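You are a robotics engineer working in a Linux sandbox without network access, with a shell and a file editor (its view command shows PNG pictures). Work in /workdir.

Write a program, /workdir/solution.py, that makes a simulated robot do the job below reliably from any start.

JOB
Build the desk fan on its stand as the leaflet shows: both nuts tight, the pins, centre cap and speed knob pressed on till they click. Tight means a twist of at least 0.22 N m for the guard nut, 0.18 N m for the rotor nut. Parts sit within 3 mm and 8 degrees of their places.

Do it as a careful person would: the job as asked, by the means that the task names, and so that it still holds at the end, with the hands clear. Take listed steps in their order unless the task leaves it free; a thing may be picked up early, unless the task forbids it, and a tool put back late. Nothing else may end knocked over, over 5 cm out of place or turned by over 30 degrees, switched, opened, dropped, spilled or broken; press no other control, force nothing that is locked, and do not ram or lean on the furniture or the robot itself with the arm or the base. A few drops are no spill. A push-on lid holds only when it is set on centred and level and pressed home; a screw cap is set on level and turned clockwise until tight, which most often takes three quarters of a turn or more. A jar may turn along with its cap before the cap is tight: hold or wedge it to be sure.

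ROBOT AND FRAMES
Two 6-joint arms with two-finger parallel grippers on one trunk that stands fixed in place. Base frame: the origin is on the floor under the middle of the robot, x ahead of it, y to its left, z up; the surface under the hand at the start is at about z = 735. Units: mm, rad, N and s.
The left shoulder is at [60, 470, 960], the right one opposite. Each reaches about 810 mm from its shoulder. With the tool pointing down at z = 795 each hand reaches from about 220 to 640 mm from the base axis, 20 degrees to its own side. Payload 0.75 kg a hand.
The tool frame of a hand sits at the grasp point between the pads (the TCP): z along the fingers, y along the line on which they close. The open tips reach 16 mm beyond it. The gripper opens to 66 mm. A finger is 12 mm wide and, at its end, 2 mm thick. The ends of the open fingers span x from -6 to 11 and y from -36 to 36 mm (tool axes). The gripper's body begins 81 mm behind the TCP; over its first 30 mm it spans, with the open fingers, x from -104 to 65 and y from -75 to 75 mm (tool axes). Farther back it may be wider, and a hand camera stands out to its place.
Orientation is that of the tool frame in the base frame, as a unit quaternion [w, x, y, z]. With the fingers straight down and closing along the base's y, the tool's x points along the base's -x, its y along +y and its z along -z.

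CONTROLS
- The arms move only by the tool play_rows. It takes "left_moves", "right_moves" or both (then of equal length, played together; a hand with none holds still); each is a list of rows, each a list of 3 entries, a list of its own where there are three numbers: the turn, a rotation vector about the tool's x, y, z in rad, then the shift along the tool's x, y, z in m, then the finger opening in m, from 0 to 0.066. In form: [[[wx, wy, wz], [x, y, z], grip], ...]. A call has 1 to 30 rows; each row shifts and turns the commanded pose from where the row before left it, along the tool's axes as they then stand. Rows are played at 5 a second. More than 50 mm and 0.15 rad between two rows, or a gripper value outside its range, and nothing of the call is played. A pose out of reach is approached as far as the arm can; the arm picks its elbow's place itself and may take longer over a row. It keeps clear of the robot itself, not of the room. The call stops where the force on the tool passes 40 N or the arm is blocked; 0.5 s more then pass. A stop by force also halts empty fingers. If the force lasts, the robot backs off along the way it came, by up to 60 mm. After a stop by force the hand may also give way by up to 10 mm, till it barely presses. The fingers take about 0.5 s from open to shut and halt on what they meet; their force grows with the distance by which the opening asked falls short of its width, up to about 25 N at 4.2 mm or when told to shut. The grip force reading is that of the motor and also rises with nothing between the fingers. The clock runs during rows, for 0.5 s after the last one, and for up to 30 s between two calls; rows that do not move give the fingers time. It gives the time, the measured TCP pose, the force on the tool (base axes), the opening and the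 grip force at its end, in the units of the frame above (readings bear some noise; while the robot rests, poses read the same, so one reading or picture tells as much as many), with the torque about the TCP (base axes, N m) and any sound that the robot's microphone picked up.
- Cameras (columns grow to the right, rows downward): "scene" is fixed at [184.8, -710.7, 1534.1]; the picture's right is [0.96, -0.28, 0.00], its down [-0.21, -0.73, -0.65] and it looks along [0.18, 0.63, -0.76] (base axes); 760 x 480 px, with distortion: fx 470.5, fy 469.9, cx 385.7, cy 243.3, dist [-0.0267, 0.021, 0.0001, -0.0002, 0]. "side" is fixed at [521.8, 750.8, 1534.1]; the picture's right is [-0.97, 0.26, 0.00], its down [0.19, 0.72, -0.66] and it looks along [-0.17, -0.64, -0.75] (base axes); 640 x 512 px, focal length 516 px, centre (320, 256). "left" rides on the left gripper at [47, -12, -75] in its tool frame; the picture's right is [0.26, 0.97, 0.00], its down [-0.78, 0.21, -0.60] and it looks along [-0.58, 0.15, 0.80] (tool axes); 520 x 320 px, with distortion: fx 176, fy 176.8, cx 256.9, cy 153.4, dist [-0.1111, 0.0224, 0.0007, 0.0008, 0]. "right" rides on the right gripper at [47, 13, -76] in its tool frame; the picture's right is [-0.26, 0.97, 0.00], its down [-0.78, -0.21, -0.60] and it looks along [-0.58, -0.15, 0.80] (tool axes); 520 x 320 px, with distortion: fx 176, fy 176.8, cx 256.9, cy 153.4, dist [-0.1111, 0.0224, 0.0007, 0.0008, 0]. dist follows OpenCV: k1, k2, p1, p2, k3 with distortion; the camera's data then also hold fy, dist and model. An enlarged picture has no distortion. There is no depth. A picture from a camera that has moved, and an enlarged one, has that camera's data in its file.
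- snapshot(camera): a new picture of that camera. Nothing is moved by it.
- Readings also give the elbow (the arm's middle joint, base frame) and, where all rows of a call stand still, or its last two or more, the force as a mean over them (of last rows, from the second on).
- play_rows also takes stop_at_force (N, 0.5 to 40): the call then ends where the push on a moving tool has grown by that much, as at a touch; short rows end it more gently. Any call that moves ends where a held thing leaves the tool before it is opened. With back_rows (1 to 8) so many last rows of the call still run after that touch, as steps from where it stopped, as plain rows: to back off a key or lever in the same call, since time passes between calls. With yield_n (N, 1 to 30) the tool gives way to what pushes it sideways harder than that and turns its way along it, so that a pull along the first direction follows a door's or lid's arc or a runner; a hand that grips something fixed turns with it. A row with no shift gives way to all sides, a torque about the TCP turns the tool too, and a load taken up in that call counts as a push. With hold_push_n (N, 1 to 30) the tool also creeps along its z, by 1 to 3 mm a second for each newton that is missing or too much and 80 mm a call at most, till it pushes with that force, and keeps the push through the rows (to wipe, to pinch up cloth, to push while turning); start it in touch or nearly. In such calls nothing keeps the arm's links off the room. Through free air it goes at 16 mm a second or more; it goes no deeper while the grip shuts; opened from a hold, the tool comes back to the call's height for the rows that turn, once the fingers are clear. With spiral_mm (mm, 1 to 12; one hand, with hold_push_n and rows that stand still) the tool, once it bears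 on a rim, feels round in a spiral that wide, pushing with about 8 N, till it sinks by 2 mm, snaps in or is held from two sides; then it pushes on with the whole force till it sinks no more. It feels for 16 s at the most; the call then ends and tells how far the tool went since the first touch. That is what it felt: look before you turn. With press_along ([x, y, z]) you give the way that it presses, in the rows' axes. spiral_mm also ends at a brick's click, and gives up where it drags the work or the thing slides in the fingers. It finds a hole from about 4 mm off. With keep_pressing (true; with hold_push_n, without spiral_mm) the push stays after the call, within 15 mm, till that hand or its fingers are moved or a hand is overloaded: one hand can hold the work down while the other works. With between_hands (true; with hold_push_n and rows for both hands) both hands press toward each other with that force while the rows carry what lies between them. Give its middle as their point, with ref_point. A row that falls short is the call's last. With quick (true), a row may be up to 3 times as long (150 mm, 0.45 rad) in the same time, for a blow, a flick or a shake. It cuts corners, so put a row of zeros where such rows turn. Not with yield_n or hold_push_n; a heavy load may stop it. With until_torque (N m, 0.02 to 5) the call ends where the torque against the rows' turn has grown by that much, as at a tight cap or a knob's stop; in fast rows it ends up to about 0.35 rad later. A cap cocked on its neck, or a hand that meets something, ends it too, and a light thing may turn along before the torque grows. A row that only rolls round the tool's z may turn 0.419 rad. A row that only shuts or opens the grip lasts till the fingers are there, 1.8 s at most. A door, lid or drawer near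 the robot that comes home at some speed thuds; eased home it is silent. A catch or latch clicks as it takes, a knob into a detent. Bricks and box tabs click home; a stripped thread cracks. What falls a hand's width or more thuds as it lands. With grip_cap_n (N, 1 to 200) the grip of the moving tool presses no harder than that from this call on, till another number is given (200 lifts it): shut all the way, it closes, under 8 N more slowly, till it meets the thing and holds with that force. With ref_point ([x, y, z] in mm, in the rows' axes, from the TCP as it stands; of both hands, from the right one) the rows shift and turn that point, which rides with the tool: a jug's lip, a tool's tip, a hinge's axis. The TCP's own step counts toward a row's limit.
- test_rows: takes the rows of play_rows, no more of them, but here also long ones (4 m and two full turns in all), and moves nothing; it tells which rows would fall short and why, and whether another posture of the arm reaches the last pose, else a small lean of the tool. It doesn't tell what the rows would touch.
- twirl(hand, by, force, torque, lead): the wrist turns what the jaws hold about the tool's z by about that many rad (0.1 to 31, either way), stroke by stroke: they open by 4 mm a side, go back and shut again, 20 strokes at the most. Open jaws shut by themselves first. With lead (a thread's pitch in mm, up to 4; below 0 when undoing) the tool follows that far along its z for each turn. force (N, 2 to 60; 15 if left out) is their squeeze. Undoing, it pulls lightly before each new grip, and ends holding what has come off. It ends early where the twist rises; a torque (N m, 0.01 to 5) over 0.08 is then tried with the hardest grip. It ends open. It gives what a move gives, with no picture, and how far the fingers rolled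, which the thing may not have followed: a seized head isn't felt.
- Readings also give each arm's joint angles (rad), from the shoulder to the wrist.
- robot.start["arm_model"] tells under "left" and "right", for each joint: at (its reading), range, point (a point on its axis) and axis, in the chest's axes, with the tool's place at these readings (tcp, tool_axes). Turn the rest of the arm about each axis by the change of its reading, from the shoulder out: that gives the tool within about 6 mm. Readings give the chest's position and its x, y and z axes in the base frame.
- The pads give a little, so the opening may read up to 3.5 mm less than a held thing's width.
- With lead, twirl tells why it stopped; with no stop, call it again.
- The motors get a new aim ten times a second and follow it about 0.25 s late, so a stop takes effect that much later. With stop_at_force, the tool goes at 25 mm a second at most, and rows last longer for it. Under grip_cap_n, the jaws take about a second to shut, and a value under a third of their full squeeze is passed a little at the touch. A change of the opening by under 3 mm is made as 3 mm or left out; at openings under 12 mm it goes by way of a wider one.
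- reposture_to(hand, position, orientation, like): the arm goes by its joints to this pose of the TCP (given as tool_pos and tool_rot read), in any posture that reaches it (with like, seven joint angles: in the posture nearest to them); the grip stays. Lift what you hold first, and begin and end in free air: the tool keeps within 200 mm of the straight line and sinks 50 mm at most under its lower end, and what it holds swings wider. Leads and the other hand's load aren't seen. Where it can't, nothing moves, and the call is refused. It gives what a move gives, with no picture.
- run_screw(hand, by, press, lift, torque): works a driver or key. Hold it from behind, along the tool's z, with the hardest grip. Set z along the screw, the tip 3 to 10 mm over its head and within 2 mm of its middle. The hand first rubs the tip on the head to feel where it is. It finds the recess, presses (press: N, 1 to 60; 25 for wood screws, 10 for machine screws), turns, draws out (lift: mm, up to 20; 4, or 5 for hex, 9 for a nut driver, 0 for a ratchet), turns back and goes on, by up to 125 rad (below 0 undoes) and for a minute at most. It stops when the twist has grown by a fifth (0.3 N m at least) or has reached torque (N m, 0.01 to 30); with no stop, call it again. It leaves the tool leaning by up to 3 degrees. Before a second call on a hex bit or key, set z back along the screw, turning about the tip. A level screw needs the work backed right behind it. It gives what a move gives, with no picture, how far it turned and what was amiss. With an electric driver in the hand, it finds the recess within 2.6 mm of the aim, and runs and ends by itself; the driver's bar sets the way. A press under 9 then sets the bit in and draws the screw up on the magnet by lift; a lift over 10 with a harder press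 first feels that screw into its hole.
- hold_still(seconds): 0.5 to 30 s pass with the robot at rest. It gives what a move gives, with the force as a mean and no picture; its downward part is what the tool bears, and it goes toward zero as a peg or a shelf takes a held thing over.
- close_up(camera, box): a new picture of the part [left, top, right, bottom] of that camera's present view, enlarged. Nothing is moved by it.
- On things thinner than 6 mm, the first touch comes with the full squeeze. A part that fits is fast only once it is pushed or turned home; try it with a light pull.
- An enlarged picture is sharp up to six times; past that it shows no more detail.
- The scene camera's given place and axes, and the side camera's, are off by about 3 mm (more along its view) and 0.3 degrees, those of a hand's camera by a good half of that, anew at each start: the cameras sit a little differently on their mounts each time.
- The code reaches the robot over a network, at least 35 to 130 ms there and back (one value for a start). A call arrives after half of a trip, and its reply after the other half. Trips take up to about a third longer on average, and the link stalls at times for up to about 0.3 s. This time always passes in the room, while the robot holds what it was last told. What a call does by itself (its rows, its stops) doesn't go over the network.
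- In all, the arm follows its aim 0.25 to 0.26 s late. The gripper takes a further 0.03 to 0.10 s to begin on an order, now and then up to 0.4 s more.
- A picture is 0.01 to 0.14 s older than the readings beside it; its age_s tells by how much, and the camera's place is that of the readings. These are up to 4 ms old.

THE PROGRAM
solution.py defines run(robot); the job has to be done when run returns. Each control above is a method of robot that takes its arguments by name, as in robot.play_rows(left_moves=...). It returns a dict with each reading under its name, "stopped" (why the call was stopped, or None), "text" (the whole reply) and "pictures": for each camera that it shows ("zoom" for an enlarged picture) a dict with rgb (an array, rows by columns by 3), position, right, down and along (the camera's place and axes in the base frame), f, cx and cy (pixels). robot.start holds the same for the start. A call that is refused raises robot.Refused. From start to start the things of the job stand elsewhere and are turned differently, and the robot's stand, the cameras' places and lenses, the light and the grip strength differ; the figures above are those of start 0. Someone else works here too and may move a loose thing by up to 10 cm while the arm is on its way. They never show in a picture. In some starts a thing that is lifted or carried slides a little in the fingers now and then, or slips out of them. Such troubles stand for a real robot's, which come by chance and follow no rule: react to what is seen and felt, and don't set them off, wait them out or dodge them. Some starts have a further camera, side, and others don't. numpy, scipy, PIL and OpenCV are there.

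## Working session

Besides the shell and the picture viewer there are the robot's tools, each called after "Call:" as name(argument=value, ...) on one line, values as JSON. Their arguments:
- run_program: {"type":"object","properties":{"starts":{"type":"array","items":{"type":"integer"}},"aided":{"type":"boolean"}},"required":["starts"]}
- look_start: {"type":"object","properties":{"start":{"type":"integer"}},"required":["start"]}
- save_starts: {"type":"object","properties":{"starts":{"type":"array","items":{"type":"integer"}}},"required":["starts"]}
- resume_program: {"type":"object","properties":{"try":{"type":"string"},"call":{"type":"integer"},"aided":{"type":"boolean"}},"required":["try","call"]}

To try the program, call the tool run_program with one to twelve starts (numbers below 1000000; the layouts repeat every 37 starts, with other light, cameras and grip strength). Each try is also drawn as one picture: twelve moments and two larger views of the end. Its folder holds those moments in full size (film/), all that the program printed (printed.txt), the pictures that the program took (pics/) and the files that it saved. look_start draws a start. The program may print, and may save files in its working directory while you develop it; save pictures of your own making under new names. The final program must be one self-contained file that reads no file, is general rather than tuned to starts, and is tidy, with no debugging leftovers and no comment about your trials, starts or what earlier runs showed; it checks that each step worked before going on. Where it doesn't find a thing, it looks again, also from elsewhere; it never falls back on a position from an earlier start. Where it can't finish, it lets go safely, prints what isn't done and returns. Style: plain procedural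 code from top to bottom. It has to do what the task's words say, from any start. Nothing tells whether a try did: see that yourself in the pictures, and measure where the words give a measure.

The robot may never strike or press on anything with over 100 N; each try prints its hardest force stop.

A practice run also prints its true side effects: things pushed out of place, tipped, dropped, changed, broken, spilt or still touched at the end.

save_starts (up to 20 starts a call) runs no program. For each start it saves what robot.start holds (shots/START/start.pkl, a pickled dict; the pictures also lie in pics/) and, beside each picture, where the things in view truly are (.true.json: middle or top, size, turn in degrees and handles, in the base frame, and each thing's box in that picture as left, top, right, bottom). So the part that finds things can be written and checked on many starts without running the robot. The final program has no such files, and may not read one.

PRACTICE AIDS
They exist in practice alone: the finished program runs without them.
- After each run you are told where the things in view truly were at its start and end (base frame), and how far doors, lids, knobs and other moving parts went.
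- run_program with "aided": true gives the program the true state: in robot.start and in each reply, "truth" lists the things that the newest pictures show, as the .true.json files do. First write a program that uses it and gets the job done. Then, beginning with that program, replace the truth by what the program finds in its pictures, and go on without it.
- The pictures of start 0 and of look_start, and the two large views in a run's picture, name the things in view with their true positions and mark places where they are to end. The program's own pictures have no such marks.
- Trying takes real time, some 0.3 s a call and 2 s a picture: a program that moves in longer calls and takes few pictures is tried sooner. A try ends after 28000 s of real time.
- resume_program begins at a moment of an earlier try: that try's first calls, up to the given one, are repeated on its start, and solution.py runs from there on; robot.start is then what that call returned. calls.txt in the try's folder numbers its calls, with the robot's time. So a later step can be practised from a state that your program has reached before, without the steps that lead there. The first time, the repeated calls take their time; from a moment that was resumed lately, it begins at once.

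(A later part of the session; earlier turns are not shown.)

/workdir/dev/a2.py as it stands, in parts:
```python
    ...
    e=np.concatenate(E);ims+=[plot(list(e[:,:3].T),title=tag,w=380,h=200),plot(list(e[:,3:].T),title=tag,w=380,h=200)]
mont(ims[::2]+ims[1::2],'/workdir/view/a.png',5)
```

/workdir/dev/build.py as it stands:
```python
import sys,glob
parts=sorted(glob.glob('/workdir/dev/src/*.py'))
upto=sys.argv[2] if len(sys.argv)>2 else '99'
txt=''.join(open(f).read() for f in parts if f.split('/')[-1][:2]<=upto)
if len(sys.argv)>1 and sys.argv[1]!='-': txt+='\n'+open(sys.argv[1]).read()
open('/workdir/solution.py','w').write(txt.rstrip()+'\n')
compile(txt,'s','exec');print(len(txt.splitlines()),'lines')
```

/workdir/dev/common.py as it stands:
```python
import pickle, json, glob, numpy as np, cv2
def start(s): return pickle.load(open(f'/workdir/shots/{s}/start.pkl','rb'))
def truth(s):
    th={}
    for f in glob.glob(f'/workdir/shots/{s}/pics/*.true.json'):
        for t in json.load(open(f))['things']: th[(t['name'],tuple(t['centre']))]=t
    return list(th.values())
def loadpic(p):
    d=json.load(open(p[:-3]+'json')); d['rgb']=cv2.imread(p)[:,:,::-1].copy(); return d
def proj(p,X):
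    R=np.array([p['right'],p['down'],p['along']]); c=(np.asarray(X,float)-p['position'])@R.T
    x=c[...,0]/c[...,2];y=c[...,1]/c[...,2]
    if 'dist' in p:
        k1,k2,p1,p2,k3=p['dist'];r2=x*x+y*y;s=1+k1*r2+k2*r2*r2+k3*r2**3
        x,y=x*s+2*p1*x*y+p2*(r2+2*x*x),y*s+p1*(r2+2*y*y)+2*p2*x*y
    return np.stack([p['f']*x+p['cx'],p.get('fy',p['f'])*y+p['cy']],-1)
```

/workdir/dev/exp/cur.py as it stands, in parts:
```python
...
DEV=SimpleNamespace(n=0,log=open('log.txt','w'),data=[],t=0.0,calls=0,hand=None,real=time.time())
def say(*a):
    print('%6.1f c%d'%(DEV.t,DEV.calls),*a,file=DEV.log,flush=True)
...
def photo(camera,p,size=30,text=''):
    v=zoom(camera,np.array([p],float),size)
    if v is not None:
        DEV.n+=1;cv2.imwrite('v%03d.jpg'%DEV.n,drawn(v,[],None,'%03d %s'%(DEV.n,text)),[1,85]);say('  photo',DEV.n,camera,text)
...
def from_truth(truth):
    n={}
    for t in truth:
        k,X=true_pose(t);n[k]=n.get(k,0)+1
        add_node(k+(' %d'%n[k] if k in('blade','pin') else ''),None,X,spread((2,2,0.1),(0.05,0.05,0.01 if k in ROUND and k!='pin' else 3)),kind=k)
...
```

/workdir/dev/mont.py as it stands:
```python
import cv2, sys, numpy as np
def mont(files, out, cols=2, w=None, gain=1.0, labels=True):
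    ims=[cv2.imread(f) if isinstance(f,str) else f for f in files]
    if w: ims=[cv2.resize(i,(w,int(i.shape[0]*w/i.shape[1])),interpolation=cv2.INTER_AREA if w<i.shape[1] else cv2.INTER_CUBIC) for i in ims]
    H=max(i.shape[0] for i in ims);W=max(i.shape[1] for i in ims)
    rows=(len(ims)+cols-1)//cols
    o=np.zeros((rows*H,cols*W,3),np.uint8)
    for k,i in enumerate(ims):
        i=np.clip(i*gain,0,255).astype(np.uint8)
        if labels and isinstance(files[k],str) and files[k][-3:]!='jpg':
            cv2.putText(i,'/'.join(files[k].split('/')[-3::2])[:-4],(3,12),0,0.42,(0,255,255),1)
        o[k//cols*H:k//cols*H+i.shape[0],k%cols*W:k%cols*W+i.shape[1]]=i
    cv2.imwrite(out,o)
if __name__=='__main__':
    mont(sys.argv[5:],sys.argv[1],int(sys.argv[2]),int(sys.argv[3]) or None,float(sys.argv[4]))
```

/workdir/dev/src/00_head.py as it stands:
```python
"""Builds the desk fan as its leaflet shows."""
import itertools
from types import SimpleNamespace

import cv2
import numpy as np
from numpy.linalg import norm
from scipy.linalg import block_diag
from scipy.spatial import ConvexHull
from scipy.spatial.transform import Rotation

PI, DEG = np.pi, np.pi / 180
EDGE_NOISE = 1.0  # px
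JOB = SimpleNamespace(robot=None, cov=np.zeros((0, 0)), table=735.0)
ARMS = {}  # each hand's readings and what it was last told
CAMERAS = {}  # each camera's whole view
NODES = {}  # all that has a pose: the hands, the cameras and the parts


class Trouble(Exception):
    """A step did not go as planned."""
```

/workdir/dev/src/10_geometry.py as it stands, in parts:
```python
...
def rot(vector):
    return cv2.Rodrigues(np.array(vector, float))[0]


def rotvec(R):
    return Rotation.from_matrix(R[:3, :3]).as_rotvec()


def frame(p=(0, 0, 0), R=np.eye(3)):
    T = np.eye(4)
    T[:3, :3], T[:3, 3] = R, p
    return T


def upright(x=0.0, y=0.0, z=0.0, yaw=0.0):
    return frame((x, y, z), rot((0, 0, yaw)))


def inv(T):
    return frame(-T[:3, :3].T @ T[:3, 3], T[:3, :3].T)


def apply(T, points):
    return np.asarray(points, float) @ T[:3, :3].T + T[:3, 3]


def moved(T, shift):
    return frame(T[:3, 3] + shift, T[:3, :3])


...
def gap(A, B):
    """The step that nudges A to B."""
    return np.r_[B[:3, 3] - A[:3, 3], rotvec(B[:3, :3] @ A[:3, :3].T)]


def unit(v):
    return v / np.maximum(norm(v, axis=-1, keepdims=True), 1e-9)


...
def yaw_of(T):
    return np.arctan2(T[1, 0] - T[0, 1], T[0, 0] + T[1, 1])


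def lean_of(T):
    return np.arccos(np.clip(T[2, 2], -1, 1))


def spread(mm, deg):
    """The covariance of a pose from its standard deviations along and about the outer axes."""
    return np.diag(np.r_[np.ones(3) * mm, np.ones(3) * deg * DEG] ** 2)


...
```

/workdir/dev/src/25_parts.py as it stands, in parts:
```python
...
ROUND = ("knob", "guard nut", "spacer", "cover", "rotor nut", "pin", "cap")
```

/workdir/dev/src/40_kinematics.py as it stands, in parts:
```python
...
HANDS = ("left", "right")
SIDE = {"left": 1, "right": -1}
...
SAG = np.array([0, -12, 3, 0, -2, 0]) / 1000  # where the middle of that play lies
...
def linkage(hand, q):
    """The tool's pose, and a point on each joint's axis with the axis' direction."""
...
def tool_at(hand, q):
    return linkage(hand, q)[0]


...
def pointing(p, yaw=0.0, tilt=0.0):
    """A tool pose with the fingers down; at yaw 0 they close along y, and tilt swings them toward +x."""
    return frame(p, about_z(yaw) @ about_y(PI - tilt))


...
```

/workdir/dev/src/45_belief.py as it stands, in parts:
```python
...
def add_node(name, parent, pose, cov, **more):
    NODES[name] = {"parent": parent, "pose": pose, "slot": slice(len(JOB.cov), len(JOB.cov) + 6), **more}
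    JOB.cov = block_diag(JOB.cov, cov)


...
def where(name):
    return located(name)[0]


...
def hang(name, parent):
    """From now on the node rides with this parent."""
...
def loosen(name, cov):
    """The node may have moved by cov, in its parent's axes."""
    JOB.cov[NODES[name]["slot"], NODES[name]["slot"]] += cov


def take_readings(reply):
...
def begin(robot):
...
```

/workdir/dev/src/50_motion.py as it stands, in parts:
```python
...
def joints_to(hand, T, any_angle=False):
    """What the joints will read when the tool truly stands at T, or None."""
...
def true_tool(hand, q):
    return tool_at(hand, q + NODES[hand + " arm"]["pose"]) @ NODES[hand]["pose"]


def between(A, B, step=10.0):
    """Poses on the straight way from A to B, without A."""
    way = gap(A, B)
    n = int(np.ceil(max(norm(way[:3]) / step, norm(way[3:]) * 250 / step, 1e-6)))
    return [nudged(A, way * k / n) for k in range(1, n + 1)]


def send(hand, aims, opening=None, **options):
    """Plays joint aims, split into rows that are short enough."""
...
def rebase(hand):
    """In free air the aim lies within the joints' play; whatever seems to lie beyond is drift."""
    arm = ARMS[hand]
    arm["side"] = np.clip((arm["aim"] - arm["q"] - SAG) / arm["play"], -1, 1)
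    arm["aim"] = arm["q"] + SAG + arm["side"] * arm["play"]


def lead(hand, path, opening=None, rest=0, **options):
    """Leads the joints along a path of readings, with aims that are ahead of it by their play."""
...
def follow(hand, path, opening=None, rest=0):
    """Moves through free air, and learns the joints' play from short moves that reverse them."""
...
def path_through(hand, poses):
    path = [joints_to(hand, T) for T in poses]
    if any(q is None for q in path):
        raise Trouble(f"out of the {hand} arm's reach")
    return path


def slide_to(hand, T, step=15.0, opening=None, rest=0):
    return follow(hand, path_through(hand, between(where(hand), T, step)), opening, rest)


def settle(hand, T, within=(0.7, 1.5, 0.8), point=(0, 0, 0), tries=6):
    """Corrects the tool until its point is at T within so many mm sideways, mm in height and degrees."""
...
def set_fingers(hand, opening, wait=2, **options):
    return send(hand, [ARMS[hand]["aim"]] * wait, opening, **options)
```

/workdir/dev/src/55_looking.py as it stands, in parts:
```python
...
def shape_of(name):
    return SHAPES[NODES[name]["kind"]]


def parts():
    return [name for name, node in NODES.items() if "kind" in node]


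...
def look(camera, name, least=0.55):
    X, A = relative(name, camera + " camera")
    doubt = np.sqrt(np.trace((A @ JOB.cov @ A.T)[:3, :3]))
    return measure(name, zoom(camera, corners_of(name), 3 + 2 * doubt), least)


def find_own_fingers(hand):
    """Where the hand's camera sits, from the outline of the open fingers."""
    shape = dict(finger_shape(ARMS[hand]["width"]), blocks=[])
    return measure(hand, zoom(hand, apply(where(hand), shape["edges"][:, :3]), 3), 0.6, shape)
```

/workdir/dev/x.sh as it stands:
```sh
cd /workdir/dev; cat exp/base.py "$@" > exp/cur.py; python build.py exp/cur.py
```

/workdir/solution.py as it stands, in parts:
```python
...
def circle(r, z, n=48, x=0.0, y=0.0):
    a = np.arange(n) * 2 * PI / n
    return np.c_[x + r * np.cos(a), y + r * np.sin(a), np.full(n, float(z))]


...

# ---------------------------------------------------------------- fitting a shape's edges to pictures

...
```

```bash
cd /workdir/dev
python - <<'E'
from common import *
from mont import mont
ims=[]
for s in (13,17):
  for cam in ('scene','side'):
    p=start(s)['pictures'][cam];sc=1.6
    ys=np.arange(700,-500,-sc);xs=np.arange(750,180,-sc)
    G=np.stack(list(np.meshgrid(xs,ys,indexing='ij'))+[np.full((len(xs),len(ys)),742)],-1)
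    uv=proj(p,G).astype(np.float32);im=cv2.remap(p['rgb'][:,:,::-1],uv[...,0],uv[...,1],cv2.INTER_CUBIC)
    P=lambda x,y:(int((700-y)/sc),int((750-x)/sc))
    for x in range(200,750,100):
        for y in range(-400,700,100): cv2.circle(im,P(x,y),1,(0,255,255),-1);cv2.putText(im,'%d,%d'%(x//100,y//100),P(x,y),0,0.3,(0,255,255))
    ims.append(im)
mont(ims,'/workdir/view/a.png',2)
E
```

```text
(no output)
```

View /workdir/view/a.png

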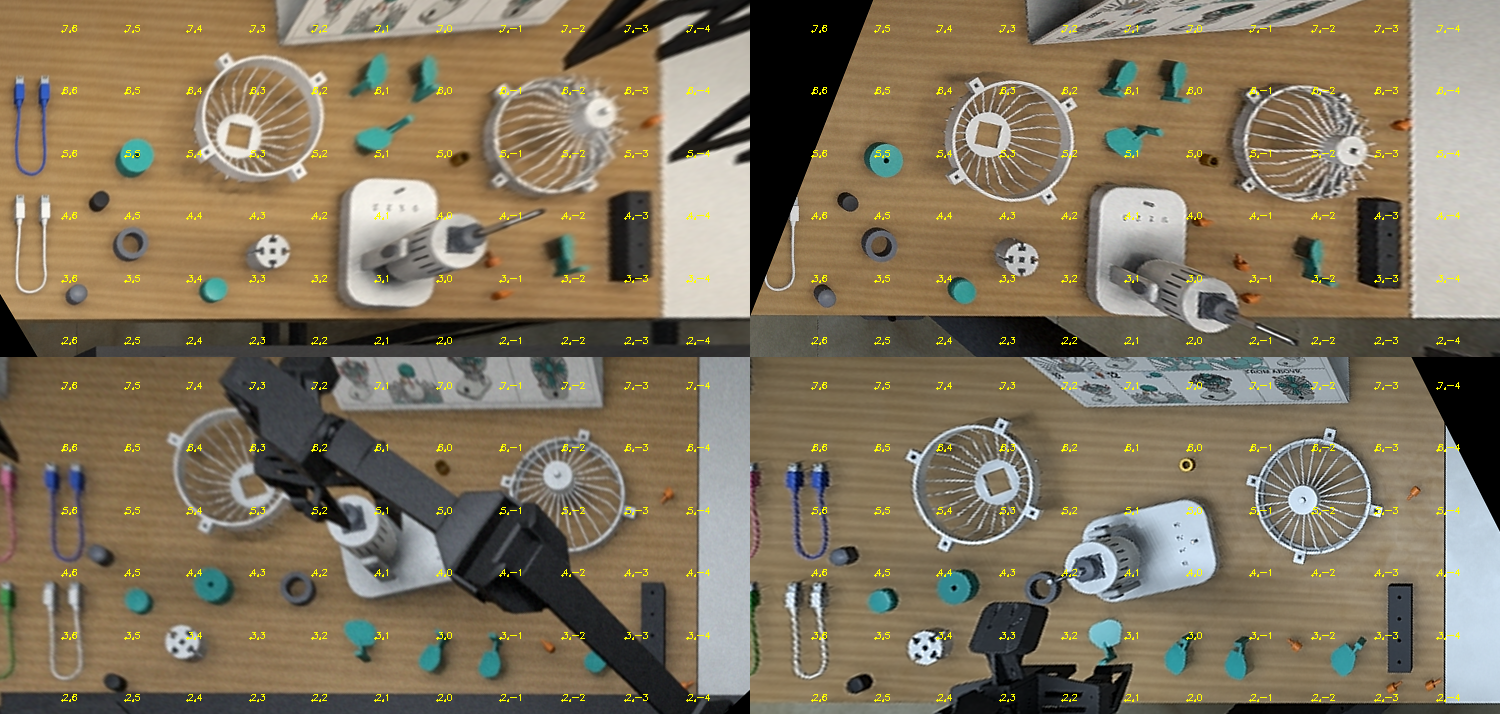

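```bash
cd /workdir/dev; cat > src/60_planning.py <<'E'
# ---------------------------------------------------------------- planning grips and ways

TIP = np.array([3.0, 0.0, 15.0])  # where the fingers pinch, in the tool's frame
# kind: the width between the fingers, the height of the fingertips on the part, and the gap at each open finger
GRIPS = {"stand": (32, 101, 8), "knob": (26, 6, 7), "rear guard": (4, 34, 8), "guard nut": (50, 4.5, 7),
         "spacer": (20, 4, 7), "hub": (52, 8, 7), "blade": (11, 18, 6), "cover": (52, 7, 7),
         "rotor nut": (28, 6, 7), "front guard": (44, 53, 8), "pin": (13, 4.2, 6), "cap": (38, 3.5, 7)}


def tips_at(p, yaw, tilt):
    """The tool's pose with the lower corner of its fingertips at the height of p."""
    return pointing(np.add(p, (0, 0, 4 * abs(np.sin(tilt)))), yaw, tilt) @ frame(-TIP)


def raised(T, mm):
    return moved(T, (0, 0, mm))


def hand_balls(opening):
    """Balls (place and radius) that fill the hand."""
    balls = [(x, side * (opening / 2 + y), z, r) for side in (-1, 1)
             for z, x0, x1, y, r in ((15, 0, 7.5, 1, 1), (9, -1.5, 8, 2.3, 2), (1, -3, 8.5, 4.3, 3),
                                     (-9, -5, 9, 6.8, 4.7), (-22, -7, 10, 10, 7), (-42, -17, 16, 14, 10),
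                                     (-65, -17, 16, 14, 10))
             for x in (x0, (x0 + x1) / 2, x1)]
    balls += [(x, y, -97, 17) for x in (-16, 16) for y in (-60, -30, 0, 30, 60)]
    balls += [(50, y, -84, 16) for y in (-12, 12)] + [(x, y, -103, 22) for x in (-84, -50) for y in (-8, 8)]
    balls += [(-88, 0, -135, 28), (-45, 0, -135, 28), (0, 0, -135, 42), (0, 0, -185, 38)]
    return np.array(balls, float)


def distances(shape, points):
    """How far each point lies from the shape's solids."""
    t, out = shape["tubes"], np.full(len(points), 1e3)
    if len(t):
        axis, length = unit(t[:, 3:6] - t[:, :3]), norm(t[:, 3:6] - t[:, :3], axis=1)
        along = points @ axis.T - (t[:, :3] * axis).sum(1)
        square = (points ** 2).sum(1)[:, None] - 2 * points @ t[:, :3].T + (t[:, :3] ** 2).sum(1) - along ** 2
        radius = np.sqrt(np.maximum(square, 0))
        across = np.maximum(radius - t[:, 6:8].max(1), np.where(t[:, 8] > 0, t[:, 8] - radius, -1e3))
        beyond = np.maximum(-along, along - length)
        outside = np.hypot(np.maximum(across, 0), np.maximum(beyond, 0))
        out = (outside + np.minimum(np.maximum(across, beyond), 0)).min(1)
    for planes in shape["blocks"]:
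        out = np.minimum(out, (points @ planes[:, :3].T - planes[:, 3]).max(1))
    return out


def obstacles(*left_out):
    """What a hand must keep clear of: each thing's shape, the inverse of its pose, and its size."""
    things = [(shape_of(name), where(name)) for name in parts() if name not in left_out] + JOB.fixtures
    return [(shape, inv(X), norm(shape["edges"][:, :3], axis=1).max()) for shape, X in things]


def room_around(balls, things, enough=30.0):
    """Each ball's distance to the nearest thing, as far as it is less than enough."""
    room = np.full(len(balls), enough)
    for shape, back, size in things:
        points = apply(back, balls[:, :3])
        near = norm(points, axis=1) < size + balls[:, 3] + enough
        if near.any():
            room[near] = np.minimum(room[near], distances(shape, points[near]) - balls[near, 3])
    return room


def forearm_balls(hand, q):
    _, points, _ = linkage(hand, q)
    return np.c_[np.linspace(points[3], points[2], 6), np.full(6, 40.0)]


def pose_cost(hand, T, opening, things, rise):
    """How awkward it is to come down by rise mm to T with the fingers so far open; infinite if it cannot be."""
    low, high = joints_to(hand, T), joints_to(hand, raised(T, rise))
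    if low is None or high is None:
        return np.inf
    balls = hand_balls(opening)
    wanted = np.clip(2 + 0.12 * (15 - balls[:, 2]), 2, 14)
    balls[:, :3] = apply(T, balls[:, :3])
    lifts = np.linspace(0, rise, 4)
    swept = np.concatenate([balls + (0, 0, z, 0) for z in lifts])
    room = room_around(swept, things).reshape(len(lifts), -1).min(0)
    room = np.minimum(room, balls[:, 2] - balls[:, 3] - JOB.table + 2 * (balls[:, 3] < 2.5))
    share = min((room / wanted).min(), room_around(forearm_balls(hand, low), things).min() / 15)
    if share < 0.5:
        return np.inf
    elbow = min(low[2], high[2])
    roll = max(abs(low[[3, 5]]).max(), abs(high[[3, 5]]).max())
    return (3 * max(1.6 - share, 0) ** 2 + 12 * max(0.95 - elbow, 0) ** 2 + 4 * max(0.6 - low[4], 0)
            + 8 * max(roll - 2.5, 0) + 0.1 * abs(low[5]) + 2 * np.arccos(np.clip(-T[2, 2], -1, 1)) ** 2)


def grips_on(kind, X):
    """The tool poses that hold a part which stands, or lies, at X; each with the width between the fingers."""
    width, height, _ = GRIPS[kind]
    tilts, turns = np.array([0, 15, 28, 40]) * DEG, np.arange(24) * PI / 12
    if lean_of(X) > 45 * DEG:
        middle, heading = apply(X, (0, 0, 6)), np.arctan2(-X[1, 2], -X[0, 2])
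        return [(tips_at((*middle[:2], JOB.table + 3.5), heading + turn, tilt * DEG), width)
                for turn in (0, PI) for tilt in (-30, -15, 0, 15, 30, 38, 45)]
    if kind == "blade":
        return [(X @ tips_at((0, 0, height), k * PI / 2, tilt), (width, 6.4)[k % 2]) for k in range(4)
                for tilt in tilts]
    if kind == "rear guard":
        return [(X @ upright(yaw=turn) @ tips_at((89, 0, height), side * PI / 2, tilt), width)
                for turn in turns[np.isin(np.arange(24) % 6, (0, 1, 5))] for side in (-1, 1) for tilt in tilts]
    return [(X @ tips_at((0, 0, height), turn, tilt), width) for turn in turns for tilt in tilts]


def plan(name, goals, rise, X=None, hands=HANDS, allowed=None):
    """The easiest way to take the part from X to one of the goals: cost, hand, grip (in the part's frame), width."""
    kind, X = NODES[name]["kind"], where(name) if X is None else X
    others = obstacles(name)
    with_it = others + [(shape_of(name), inv(X), 250.0)]
    best, known = {"cost": np.inf}, {}
    for hand, (T, width) in itertools.product(hands, grips_on(kind, X)):
        grip = inv(X) @ T
        if allowed and not allowed(grip):
            continue
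        taking = pose_cost(hand, T, width + 2 * GRIPS[kind][2], with_it, 35)
        for goal in goals if taking < best["cost"] else ():
            key = (hand, width, *np.round((goal @ grip)[:3].ravel(), 1))
            if key not in known:
                known[key] = pose_cost(hand, goal @ grip, width + 8, others, rise)
            if taking + known[key] < best["cost"]:
                best = {"cost": taking + known[key], "hand": hand, "grip": grip, "width": width, "goal": goal}
    return best


def held_by(hand):
    return next((name for name in parts() if NODES[name]["parent"] == hand), None)


def way_is_clear(hand, path, opening, things):
    balls, load = hand_balls(opening), held_by(hand)
    if load:
        points = apply(NODES[load]["pose"], shape_of(load)["edges"][:, :3])
        balls = np.r_[balls, np.c_[points, np.zeros(len(points))][::max(1, len(points) // 80)]]
    swept = []
    for a, b in zip(path, path[1:]):
        for q in np.linspace(a, b, 2 + int(norm(b - a) / 0.05)):
            swept += [np.c_[apply(true_tool(hand, q), balls[:, :3]), balls[:, 3]], forearm_balls(hand, q)]
    swept = np.concatenate(swept)
    return min(room_around(swept, things).min(), (swept[:, 2] - swept[:, 3]).min() - JOB.table) > 16


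def column(hand, T, rise):
    """Joint readings from T straight up by rise, or as far as the arm reaches."""
    path = [joints_to(hand, raised(T, z)) for z in np.linspace(0, rise, 1 + int(np.ceil(rise / 25)))]
    return list(itertools.takewhile(lambda q: q is not None, path))


def travel(hand, T, opening=None):
    """Goes up, across and down to T, as low as is clear."""
    start, things = where(hand), obstacles(held_by(hand))
    widest = max(ARMS[hand]["opening"], opening or 0)
    home = joints_to(hand, pointing((330, 300 * SIDE[hand], JOB.table + 330), -0.55 * SIDE[hand], 20 * DEG))
    for via in ([], [home]):
        for level in np.arange(min(start[2, 3], T[2, 3]), JOB.table + 380, 25):
            rising = [ARMS[hand]["q"]] + column(hand, start, max(level - start[2, 3], 0))[1:]
            sinking = column(hand, T, max(level - T[2, 3], 0))[::-1]
            if sinking and way_is_clear(hand, rising[-1:] + via + sinking[:1], widest, things):
                return follow(hand, rising[1:] + via + sinking, opening, rest=1)
    raise Trouble(f"no clear way for the {hand} arm")


def park(hand):
    T = pointing((230, 560 * SIDE[hand], JOB.table + 290), 0.5 * SIDE[hand])
    if norm(gap(where(hand), T)[:3]) > 40:
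        travel(hand, T)


E
sed -i 's/JOB = SimpleNamespace(robot=None, cov=np.zeros((0, 0)), table=735.0)/JOB = SimpleNamespace(robot=None, cov=np.zeros((0, 0)), table=735.0, fixtures=[])/' src/00_head.py
cat > exp/lib1.py <<'E'
def state(h,tag=''):
    a=ARMS[h];say(tag,'tip',apply(where(h),TIP).round(1),'w',a['width'],'F',a['force'],'pre',gap(tool_at(h,a['q']),tool_at(h,a['aim']-SAG))[:3].round(1))
def rel(name,other='stand'):
    g=inv(where(other))@where(name);return '%s rel %s %s'%(name,g[:3,3],(rotvec(g)/DEG).round(1))
def push_to(h,T,step=3,rest=0,**kw):
    return lead(h,path_through(h,between(where(h),T,step)),rest=rest,**kw)
def relax(h):
    ARMS[h]['side']=np.zeros(6);send(h,[ARMS[h]['q']+SAG])
def resync(h):
    ARMS[h]['side']=np.zeros(6);ARMS[h]['aim']=ARMS[h]['q']+SAG
def take(name,p):
    h=p['hand'];kind=NODES[name]['kind'];park('left' if h=='right' else 'right')
    T0=where(name)@p['grip'];off=inv(where(name))@T0;X0=where(name)
    def grasp():
        X=where(name)
        if kind in ROUND:
            X=frame(X[:3,3],rot(np.cross(X0[:3,2],X[:3,2]))@X0[:3,:3])
        return X@off
    travel(h,raised(grasp(),35),min(66,p['width']+2*GRIPS[kind][2]));look(h,name)
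    slide_to(h,raised(grasp(),8),8,rest=1);look(h,name)
    slide_to(h,grasp(),4);ok=settle(h,grasp(),(1,1,1),TIP);state(h,'at grasp %s'%ok)
    r=set_fingers(h,0,4);state(h,'closed')
    hang(name,h);loosen(name,spread((1.5,1.5,1),(2,3,2)));G=NODES[name]['pose'].copy()
    slide_to(h,raised(where(h),30),8,rest=1);look(h,name);say('shift',gap(G,NODES[name]['pose'])*[1,1,1,57,57,57],'in hand',NODES[name]['pose'][:3,3])
def variants(X,n): return [X@upright(yaw=k*2*PI/n) for k in range(n)]
def aim_for(h,name,X):
    """tool pose that puts the held part at X (round parts keep the tool's heading)"""
    T=X@inv(NODES[name]['pose'])
    if NODES[name]['kind'] in ROUND:
        T=X@upright(yaw=yaw_of(inv(X)@where(name)))@inv(NODES[name]['pose'])
    return T
def still(h,n): return [[[0,0,0],[0,0,0],ARMS[h]['opening']/1000]]*n
def spiral(h,mm,force):
    r=JOB.robot.play_rows(**{h+'_moves':still(h,5)},hold_push_n=force,spiral_mm=mm,press_along=(where(h)[:3,:3].T@[0,0,-1.]).tolist());take_readings(r);resync(h);return r
def press(h,force,n=10):
    r=JOB.robot.play_rows(**{h+'_moves':still(h,n)},hold_push_n=force,press_along=(where(h)[:3,:3].T@[0,0,-1.]).tolist());take_readings(r);resync(h);return r
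def bring(name,locals_,gate,allowed=None):
    """pick and hover above the gate; returns hand and seat function"""
    rise=gate-locals_[0][2,3]+12
    p=plan(name,[where('stand')@L for L in locals_],rise,allowed=allowed);say('PLAN',name,p['cost'],p.get('hand'),'tilt',np.arccos(-(where(name)@p['grip'])[2,2])/DEG)
    h=p['hand'];take(name,p);things=obstacles(name)
    L=min(locals_,key=lambda L:pose_cost(h,where('stand')@L@inv(NODES[name]['pose']),p['width']+8,things,rise))
    travel(h,raised(where('stand')@L@inv(NODES[name]['pose']),rise+12))
    at=lambda z:aim_for(h,name,where('stand')@frame((L[0,3],L[1,3],z),L[:3,:3]))
    loosen(name,spread(0.7,1));loosen('stand',spread((1,1,0),(0,0,0.5)));look(h,name);look(h,'stand');look('scene',name);look('scene','stand')
    return h,at
def height(name): return (inv(where('stand'))@where(name))[2,3]
def through(h,name,at,gate,depth=3.5,tol=0.6,sp=3):
    pt=NODES[name]['pose'][:3,3]
    slide_to(h,at(gate+3),4,rest=1);look(h,name);look(h,'stand');c=DEV.calls
    ok=settle(h,at(gate+2.5),(tol,1.2,0.8),pt,8);say('settled',ok,DEV.calls-c,rel(name))
    push_to(h,at(gate-depth),2,rest=1);state(h,'pushed');say(rel(name))
    if height(name)>gate-1.5:
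        push_to(h,at(gate-depth-3),2,rest=1);state(h,'pushed more');say(rel(name))
    if height(name)>gate-1.5 and sp:
        photo(h,where(name)[:3,3],40);relax(h);spiral(h,sp,10);state(h,'spiral');say(rel(name))
    loosen(name,spread(0.7,1));loosen('stand',spread((1,1,0),(0,0,0.5)));look(h,name);look(h,'stand');say('seen',rel(name))
def release(h,name,extra=10,rise=45):
    relax(h);set_fingers(h,min(66,ARMS[h]['width']+extra),2);hang(name,'stand');state(h,'released');rebase(h)
    slide_to(h,raised(where(h),rise),10,rest=1);loosen(name,spread((1,1,2),2));loosen('stand',spread((1,1,0),(0,0,0.5)))
    look(h,'stand');look(h,name);look('scene','stand');look('scene',name);say('DONE',rel(name))
def setup(robot):
    begin(robot);from_truth(robot.start['truth'])
    for k in HANDS: find_own_fingers(k)
    x=round(robot.start['truth'][0]['centre'][0])
    for k,p in zip(('knob','cap'),{358:((428,543),(286,358)),443:((228,522),(360,483))}[x]): add_node(k,None,upright(*p,735),spread((6,6,0.1),0.05),kind=k)
    for n in ('stand','knob','cap'): look('scene',n)
def twirl(h,**kw):
    r=JOB.robot.twirl(hand=h,**kw);take_readings(r);resync(h);ARMS[h]['opening']=ARMS[h]['width'];state(h,'twirled');return r
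E
cat > exp/e6.py <<'E'
def main(robot):
    setup(robot)
    n='knob';h,at=bring(n,variants(upright(0,-112.1,20),24),28.2);through(h,n,at,28.2,sp=0)
    for z in (20,15,10,5):
        r=push_to(h,at(z),3,rest=1);state(h,'press');say(rel(n))
        if 'click' in r['text']: break
    release(h,n)
    n='rear guard';h,at=bring(n,variants(upright(0,0,94.4),4),167);slide_to(h,at(114),10);settle(h,at(114),point=NODES[n]['pose'][:3,3]);through(h,n,at,97.7);release(h,n)
    n='guard nut';h,at=bring(n,variants(upright(0,0,98),24),167,lambda G:G[2,2]<-0.999);slide_to(h,at(118),10);through(h,n,at,109.5,sp=0);relax(h)
    for i in range(5):
        r=twirl(h,by=3.2,force=20,torque=0.3,lead=2.0);hang(n,'stand');loosen(n,spread((1,1,2),2));look(h,'stand');look(h,n);say(rel(n),rel('stand',None))
E
./x.sh exp/lib1.py exp/e6.py
```

```text
1211 lines
```

Call:
run_program(starts=[13,17], aided=true)

```text
start 13: the program ran to its end; ended at 327 s after 129 calls; force stops 0; side effects: none; picture: runs/014_start13/film.png
truly, at the start (base frame, mm): fan stand middle [358.0, 96.0, 818.0], turned 87.0 degrees; rear guard middle [538.0, 321.0, 757.0], turned -102.0 degrees; brass spacer middle [498.0, -29.0, 740.0], turned -123.0 degrees; rotor hub middle [345.0, 282.0, 744.0], turned -91.0 degrees; fan blade middle [342.0, -193.0, 748.0], turned 2.0 degrees; fan blade middle [626.0, 114.0, 748.0], turned -40.0 degrees; fan blade middle [623.0, 26.0, 748.0], turned -11.0 degrees; fan blade middle [535.0, 103.0, 748.0], turned 125.0 degrees; hub cover middle [499.0, 492.0, 742.0], turned 29.0 degrees; front guard middle [528.0, -160.0, 768.0], turned -93.0 degrees; guard nut middle [362.0, 497.0, 741.0], turned -154.0 degrees; rotor nut middle [282.0, 585.0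, 745.0], turned 39.0 degrees; guard pin middle [338.0, -75.0, 742.0], turned -160.0 degrees; guard pin middle [281.0, -96.0, 742.0], turned 105.0 degrees; guard pin middle [400.0, -19.0, 742.0], turned 93.0 degrees; guard pin middle [558.0, -335.0, 742.0], turned 126.0 degrees
truly, at the end (base frame, mm): fan stand middle [360.0, 94.0, 818.0], turned 88.0 degrees; rear guard middle [325.0, 96.0, 852.0], turned 177.0 degrees; brass spacer middle [498.0, -29.0, 740.0], turned -123.0 degrees; rotor hub middle [345.0, 282.0, 744.0], turned -91.0 degrees; fan blade middle [342.0, -193.0, 748.0], turned 2.0 degrees; fan blade middle [626.0, 114.0, 748.0], turned -40.0 degrees; fan blade middle [623.0, 26.0, 748.0], turned -11.0 degrees; fan blade middle [535.0, 103.0, 748.0], turned 125.0 degrees; hub cover middle [499.0, 492.0, 742.0], turned 29.0 degrees; front guard middle [528.0, -160.0, 768.0], turned -93.0 degrees; guard nut middle [325.0, 95.0, 844.0], turned -29.0 degrees; rotor nut middle [282.0, 585.0, 745.0], turned 39.0 degrees; guard pin middle [338.0, -75.0, 742.0], turned -160.0 degrees; guard pin middle [281.0, -96.0, 742.0], turned 105.0 degrees; guard pin middle [400.0, -19.0, 742.0], turned 93.0 degrees; guard pin middle [558.0, -335.0, 742.0], turned 126.0 degrees

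start 17: the program ran to its end; ended at 80 s after 90 calls; force stops 0; side effects: none; picture: runs/014_start17/film.png
truly, at the start (base frame, mm): fan stand middle [443.0, 54.0, 818.0], turned 12.0 degrees; rear guard middle [550.0, 307.0, 757.0], turned -160.0 degrees; brass spacer middle [578.0, 1.0, 740.0], turned -30.0 degrees; rotor hub middle [290.0, 406.0, 744.0], turned -130.0 degrees; fan blade middle [299.0, 125.0, 748.0], turned 15.0 degrees; fan blade middle [271.0, -80.0, 748.0], turned 171.0 degrees; fan blade middle [280.0, 12.0, 748.0], turned 154.0 degrees; fan blade middle [278.0, -256.0, 748.0], turned 142.0 degrees; hub cover middle [384.0, 364.0, 742.0], turned -76.0 degrees; front guard middle [529.0, -203.0, 768.0], turned -149.0 degrees; guard nut middle [381.0, 230.0, 741.0], turned -102.0 degrees; rotor nut middle [432.0, 545.0, 745.0], turned 143.0 degrees; guard pin middle [532.0, -358.0, 742.0], turned -42.0 degrees; guard pin middle [293.0, -169.0, 742.0], turned -131.0 degrees; guard pin middle [226.0, -331.0, 742.0], turned 124.0 degrees; guard pin middle [230.0, -393.0, 742.0], turned 116.0 degrees
truly, at the end (base frame, mm): fan stand middle [443.0, 54.0, 818.0], turned 12.0 degrees; rear guard middle [437.0, 88.0, 852.0], turned -167.0 degrees; brass spacer middle [578.0, 1.0, 740.0], turned -30.0 degrees; rotor hub middle [290.0, 406.0, 744.0], turned -130.0 degrees; fan blade middle [299.0, 125.0, 748.0], turned 15.0 degrees; fan blade middle [271.0, -80.0, 748.0], turned 171.0 degrees; fan blade middle [280.0, 12.0, 748.0], turned 154.0 degrees; fan blade middle [278.0, -256.0, 748.0], turned 142.0 degrees; hub cover middle [384.0, 364.0, 742.0], turned -76.0 degrees; front guard middle [529.0, -203.0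, 768.0], turned -149.0 degrees; guard nut middle [381.0, 230.0, 741.0], turned -102.0 degrees; rotor nut middle [432.0, 545.0, 745.0], turned 143.0 degrees; guard pin middle [532.0, -358.0, 742.0], turned -42.0 degrees; guard pin middle [293.0, -169.0, 742.0], turned -131.0 degrees; guard pin middle [226.0, -331.0, 742.0], turned 124.0 degrees; guard pin middle [230.0, -393.0, 742.0], turned 116.0 degrees
main(Spy(robot))
         ~~~~^^^^^^^^^^^^
  File "solution.py", line 1209, in main
    n='guard nut';h,at=bring(n,variants(upright(0,0,98),24),167,lambda G:G[2,2]<-0.999);slide_to(h,at(118),10);through(h,n,at,109.5,sp=0);relax(h)
                       ~~~~~^^^^^^^^^^^^^^^^^^^^^^^^^^^^^^^^^^^^^^^^^^^^^^^^^^^^^^^^^^^
  File "solution.py", line 1171, in bring
    p=plan(name,[where('stand')@L for L in locals_],rise,allowed=allowed);say('PLAN',name,p['cost'],p.get('hand'),'tilt',np.arccos(-(where(name)@p['grip'])[2,2])/DEG)
                                                                                                                                                 ~^^^^^^^^
KeyError: 'grip'
```

```bash
cd /workdir; for s in 13 17; do grep -v " see .*[0-9]  \[" $(dev/L $s)/log.txt | cut -c1-330; done
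```

```text
   0.0 c5 PLAN knob 0.009740636005975627 left tilt 0.004277138836581636
  15.7 c15 at grasp True tip [427.3 546.3 740.8] w 39.9 F [-7.3 -0.6  1.7] pre [ 1.2  0.9 -1.7]
  17.3 c16 closed tip [427.7 546.5 740.9] w 24.6 F [-5.9 -1.1  1.7] pre [ 0.8  0.7 -1.8]
  18.9 c18 shift [-3.88  0.31  4.63  1.21 -5.   -1.27] in hand [-1.19 -0.1  25.53]
  23.2 c22   see 011 scene knob m0.19 n53 s8 BAD [-2.3 -1.8  2.2] [ 0.2 -0.4  0.2]
  26.3 c26   see 014 left stand m0.42 n113 s1 BAD [-0.7 -0.  -0.2] [-0.   0.2  0. ]
  33.4 c34 settled False 8 knob rel [   0.29 -111.41   30.48] [   0.9    0.8 -148.9]
  34.8 c35 pushed tip [433.8  93.2 769.1] w 24.6 F [ 5.8 -6.2  0.5] pre [ 0.8 -2.3  5.4]
  34.8 c35 knob rel [   1.13 -111.2    22.93] [   0.5    0.2 -148.9]
  34.8 c37   see 016 left stand m0.49 n111 s2 BAD [-1.1  1.2 -0.4] [ 0.   0.1 -0.6]
  34.8 c37 seen knob rel [   1.13 -111.19   22.85] [   0.5    0.5 -148.9]
  36.5 c38 press tip [434.6  92.9 768.4] w 24.6 F [-0.9  0.3 11.9] pre [-1.8 -0.3 -6.5]
  36.5 c38 knob rel [   0.88 -112.12   22.11] [   0.3   -0.1 -148.8]
  37.9 c39 press tip [436.6  90.7 767.5] w 24.6 F [ 1.4 -2.1 14.3] pre [ -4.7   1.7 -13. ]
  37.9 c39 knob rel [  -1.29 -114.35   21.29] [  -0.6   -0.8 -148.6]
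  39.5 c40 press tip [439.   87.7 765.6] w 24.6 F [ 5.9 -5.4 16.2] pre [ -6.3   5.2 -16.1]
  39.5 c40 knob rel [  -4.31 -116.99   19.39] [  -1.7   -1.3 -148.6]
  41.6 c41 press tip [440.   86.6 761.4] w 24.6 F [-1.3  1.6 16.8] pre [ -6.8   6.7 -16.9]
  41.6 c41 knob rel [  -5.42 -118.05   15.28] [  -2.3   -1.5 -148.5]
  43.6 c43 released tip [439.5  86.7 760.7] w 34.5 F [ 1.3 -1.   2.6] pre [0.4 0.  0.7]
  45.4 c46   see 018 left knob m0.28 n140 s12 BAD [-2.5  5.2  0.2] [-1.8 -2.4 -2.4]
  45.4 c48 DONE knob rel [  -7.53 -116.37   14.53] [   0.3   -1.3 -148.1]
  45.4 c48 PLAN rear guard 0.07127552255729527 left tilt 0.0
  48.6 c50   see 021 left rear guard m0.90 n680 s57 BAD [ 5.1 -0.2 -7.6] [ 0.7  0.7 -1.1]
  50.5 c52   see 022 left rear guard m0.91 n656 s54 BAD [ 5.3 -0.2 -7.4] [ 0.7  0.6 -1.2]
  54.9 c56 at grasp True tip [542.3 232.  768.3] w 19.5 F [-8.5  4.2  0.4] pre [ 1.   0.9 -0.7]
  56.5 c57 closed tip [542.7 232.2 769.9] w 2.7 F [-11.6   5.5   0.6] pre [ 0.6  0.7 -2.3]
  58.1 c59   see 023 left rear guard m0.96 n537 s41 BAD [ -5.   -2.7 -11.1] [-2.5  0.3  5.7]
  58.1 c59 shift [0. 0. 0. 0. 0. 0.] in hand [ 2.77 88.83 50.1 ]
  75.5 c78 settled True 6 rear guard rel [-0.31  0.13 99.98] [-0.7  0.4 90.1]
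  76.9 c79 pushed tip [240.4  78.1 869.5] w 2.7 F [-0.4 -0.8  4.5] pre [ 0.   3.6 -5.6]
  76.9 c79 rear guard rel [-1.37 -0.03 92.67] [-0.2 -0.1 89.6]
  76.9 c81 seen rear guard rel [-1.25  0.21 93.2 ] [-0.1 -0.2 89.6]
  79.4 c83 released tip [240.6  78.3 870.5] w 12.6 F [ 0.9  1.5 -0.1] pre [-0.4 -0.1  0.1]
  81.2 c88 DONE rear guard rel [-1.18  0.28 93.93] [-0.1 -0.2 89.6]
  81.2 c88 PLAN guard nut 0.3596745783855725 left tilt 2.9575586669421963e-06
  91.3 c95 at grasp True tip [368.5 495.8 738.7] w 63.9 F [-7.1  0.1  1.8] pre [ 1.1 -0.3 -1.4]
  92.9 c96 closed tip [369.5 495.2 739.2] w 45.6 F [-1.4 -0.5  2.3] pre [ 0.   0.2 -1.9]
  94.5 c98 shift [-0.91 -0.51 -0.14 -0.4   0.48 -0.27] in hand [ 2.86  0.19 19.1 ]
 106.0 c110 settled True 3 guard nut rel [  0.03  -0.52 111.72] [-0.2  0.4 61.1]
 107.4 c111 pushed tip [328.2  94.6 845.6] w 45.6 F [ 1.1 -2.8  2.5] pre [-1.8  0.1 -7.1]
 107.4 c111 guard nut rel [  0.08  -0.32 106.72] [-0.3  0.4 61.2]
 107.4 c113 seen guard nut rel [ -0.04  -0.01 107.07] [-0.1  0.3 61.4]
 132.7 c115   < twirl None ['fingers rolled: 3.194', 'strokes: 3']
 132.7 c115 twirled tip [327.3  94.  848.7] w 65.7 F [ 2.  -2.   1.3] pre [0. 0. 0.]
 132.7 c117 guard nut rel [ -0.57  -0.24 105.44] [ 0.3 -0.1 59.1] stand rel [328.23  94.58 734.94] [-0.  -0.1 87.8]
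 163.3 c118   < twirl None ['fingers rolled: 3.194', 'strokes: 3']
 163.3 c118 twirled tip [327.4  95.2 849.2] w 66.0 F [-1.4  3.1  1.3] pre [0. 0. 0.]
 163.3 c120 guard nut rel [ -0.3   -0.14 104.7 ] [ 0.1 -0.1 57.7] stand rel [328.24  94.64 734.94] [-0.  -0.1 87.8]
 200.2 c121   < twirl None ['fingers rolled: 3.194', 'strokes: 3']
 200.2 c121 twirled tip [334.1  96.3 831.8] w 65.7 F [ 2.8 -3.6  4.4] pre [0. 0. 0.]
 200.2 c123 guard nut rel [ -0.39  -0.02 103.76] [ 0.1 -0.6 58. ] stand rel [328.72  94.42 734.93] [-0.  -0.1 87.8]
 264.0 c124   < twirl None ['fingers rolled: 3.194', 'strokes: 4']
 264.0 c124 twirled tip [334.6  93.7 838. ] w 65.7 F [ 1.3 -2.2  1. ] pre [0. 0. 0.]
 264.0 c126 guard nut rel [ -0.51  -0.21 103.3 ] [ 0.1 -0.  58.6] stand rel [328.71  94.25 734.93] [-0.  -0.1 87.8]
 327.0 c127   < twirl None ['fingers rolled: 2.985', 'strokes: 4']
 327.0 c127 twirled tip [334.1  93.4 835.7] w 65.7 F [ 2.3 -2.6  1.2] pre [0. 0. 0.]
 327.0 c129 guard nut rel [ -0.1   -0.52 102.98] [ 0.6 -0.2 59.2] stand rel [328.83  94.1  734.92] [-0.  -0.1 87.8]
 327.0 c129 end; real 349
   0.0 c5 PLAN knob 2.6107729131862527 left tilt 15.00102861673961
   8.8 c7   < play_rows None ["left hand out of reach, approached as far as the arm can: row 12 (row 12: the arm would meet the robot's body; short by 22.0 mm and 0.052 rad)"]
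   9.8 c9   < play_rows None ["left hand out of reach, approached as far as the arm can: row 1 (row 1: the arm would meet the robot's body; short by 8.0 mm and 0.0 rad)"]
  10.8 c11   < play_rows None ["left hand out of reach, approached as far as the arm can: row 1 (row 1: the arm would meet the robot's body; short by 3.0 mm and 0.0 rad)"]
  11.5 c12   < play_rows None ["left hand out of reach, approached as far as the arm can: row 1 (row 1: the arm would meet the robot's body; short by 37.0 mm and 0.07 rad)"]
  12.3 c13   < play_rows None ["left hand out of reach, approached as far as the arm can: row 1 (row 1: the arm would meet the robot's body; short by 38.0 mm and 0.07 rad)"]
  13.1 c14   < play_rows None ["left hand out of reach, approached as far as the arm can: row 1 (row 1: the arm would meet the robot's body; short by 37.0 mm and 0.07 rad)"]
  13.9 c15   < play_rows None ["left hand out of reach, approached as far as the arm can: row 1 (row 1: the arm would meet the robot's body; short by 36.0 mm and 0.07 rad)"]
  14.7 c16   < play_rows None ["left hand out of reach, approached as far as the arm can: row 1 (row 1: the arm would meet the robot's body; short by 37.0 mm and 0.07 rad)"]
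  15.4 c17   < play_rows None ["left hand out of reach, approached as far as the arm can: row 1 (row 1: the arm would meet the robot's body; short by 37.0 mm and 0.07 rad)"]
  15.4 c17 at grasp False tip [246.7 516.6 787.1] w 40.0 F [ 1.  -0.4  3. ] pre [-2.6 -1.1 -2.4]
  17.0 c18 closed tip [246.7 516.8 786.3] w 0.0 F [-1.6 -1.4  2.3] pre [-2.6 -1.4 -1.6]
  18.6 c20   see 008 left knob m0.37 n190 s24 BAD [-2.3  8.  -2.3] [-0.9 -0.1 13.2]
  18.6 c20 shift [0. 0. 0. 0. 0. 0.] in hand [ 28.94 -12.42  61.26]
  24.4 c22   see 009 left knob m0.13 n176 s2 BAD [ 1.8  2.  -0.1] [0.9 2.2 0.5]
  24.4 c24   see 011 scene knob m0.20 n75 s1 BAD [-2.5 -1.1 -0.6] [ 0.  -2.2 -0. ]
  27.2 c27   see 013 left knob m0.13 n169 s8 BAD [5.4 0.3 0.4] [ 0.2 -2.5  0.1]
  29.9 c31 settled True 3 knob rel [  -0.38 -112.43   31.1 ] [-0.2 -0.1 14.3]
  31.5 c32 pushed tip [477.2 -17.5 806. ] w 0.0 F [-8.9 11.2  1.8] pre [ 0.6  1.1 -2.4]
  31.5 c32 knob rel [  -1.17 -110.87   19.83] [ 0.4  0.1 14.2]
  31.5 c33   see 015 left knob m0.15 n172 s9 BAD [-0.7 -5.4 -1.9] [0.2 5.1 1.2]
  31.5 c34 seen knob rel [  -1.54 -111.08   19.64] [ 0.4  0.1 14.2]
  32.9 c35 press tip [478.3 -18.9 804.7] w 0.0 F [  9.6 -11.6  -1.6] pre [2.  0.7 7.6]
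  32.9 c35 knob rel [  -0.56 -113.1    18.52] [-0.1 -0.1 14. ]
  34.0 c36 press tip [477.4 -17.5 796.1] w 0.0 F [-11.9  14.7   0.3] pre [ 0.8  1.7 -2.5]
  34.0 c36 knob rel [  -1.43 -111.01    9.98] [ 0.5  0.1 14. ]
  35.0 c37 press tip [476.4 -17.7 791. ] w 0.0 F [ 0.   0.4 -2.6] pre [ 3.7 -0.6 11.3]
  35.0 c37 knob rel [  -2.49 -111.16    4.94] [ 0.3  0.3 13.9]
  36.0 c38 press tip [476.6 -18.  787.7] w 0.0 F [ 1.6 -2.6  1.2] pre [ 2.7  1.9 -2.7]
  36.0 c38 knob rel [  -2.29 -111.52    1.64] [ 0.2  0.2 13.7]
  38.4 c40 released tip [475.8 -16.9 785.6] w 9.9 F [-8.5 12.2  0. ] pre [ 0.8 -1.   2.1]
  40.2 c43   see 018 left knob m0.00 n0 s0 BAD [0. 0. 0.] [0. 0. 0.]
  40.2 c45   see 020 scene knob m0.00 n0 s0 BAD [0. 0. 0.] [0. 0. 0.]
  40.2 c45 DONE knob rel [  -3.01 -110.04   -0.43] [ 0.4  0.4 13.7]
  40.2 c45 PLAN rear guard 0.06817073184506568 left tilt 0.0
  52.2 c56 at grasp False tip [478.2 255.4 767.7] w 20.1 F [-3.7  2.9  0. ] pre [-0.4  0.4 -2. ]
  53.7 c57 closed tip [478.2 256.8 768.9] w 3.1 F [-5.2  3.   2. ] pre [-0.5 -0.9 -3.2]
  55.3 c59   see 023 left rear guard m0.48 n533 s6 BAD [-1.8  1.1  1.1] [ 2.4  1.4 -4.9]
  55.3 c59 shift [0. 0. 0. 0. 0. 0.] in hand [ 1.51 87.95 48.35]
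  73.3 c80 settled False 8 rear guard rel [ -0.26   0.72 100.46] [  -0.2    1.3 -179.6]
  74.9 c81 pushed tip [358.7  45.8 862.5] w 3.1 F [ 6.  -9.   1.4] pre [0.2 1.1 4.6]
  74.9 c81 rear guard rel [ 0.4  -0.83 94.38] [  -0.1    0.1 -179.9]
  74.9 c83 seen rear guard rel [ 0.41 -0.89 95.12] [   0.4    0.3 -179.6]
  77.3 c85 released tip [359.3  45.3 862.2] w 13.0 F [ 1.6 -2.5  0.2] pre [-0.5  0.3  0.3]
  79.1 c90 DONE rear guard rel [ 0.55 -0.85 94.86] [  -0.    -0.  -179.4]
  79.1 c90 Traceback (most recent call last):
  File "solution.py", line 1123, in run
    try: main(Spy(robot))
         ~~~~^^^^^^^^^^^^
  File "solution.py", line 1209, in main
    n='guard nut';h,at=bring(n,variants(upright(0,0,98),24),167,lambda G:G[2,2]<-0.999);slide_to(h,at(118),10);through(h,n,at,109.5,sp=0);relax(h)
                       ~~~~~^^^^^^^^^^^^^^^^^^^^^^^^^^^^^^^^^^^^^^^^^^^^^^^^^^^^^^^^^^^
  File "solution.py", line 1171, in bring
    p=plan(name,[where('stand')@L for L in locals_],rise,allowed=allowed);say('PLAN',name,p['cost'],p.get('hand'),'tilt',np.arccos(-(where(name)@p['grip'])[2,2])/DEG)
                                                                                                                                                 ~^^^^^^^^
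KeyError: 'grip'

  79.1 c90 end; real 91
```

```bash
cd /workdir; dev/V 13 4 480 4 6 7 8 9 11 13 14 16 18 20 $(grep " see .*guard nut" $(dev/L 13)/log.txt | tail -1 | awk '{print $4}')
```

```text
(no output)
```

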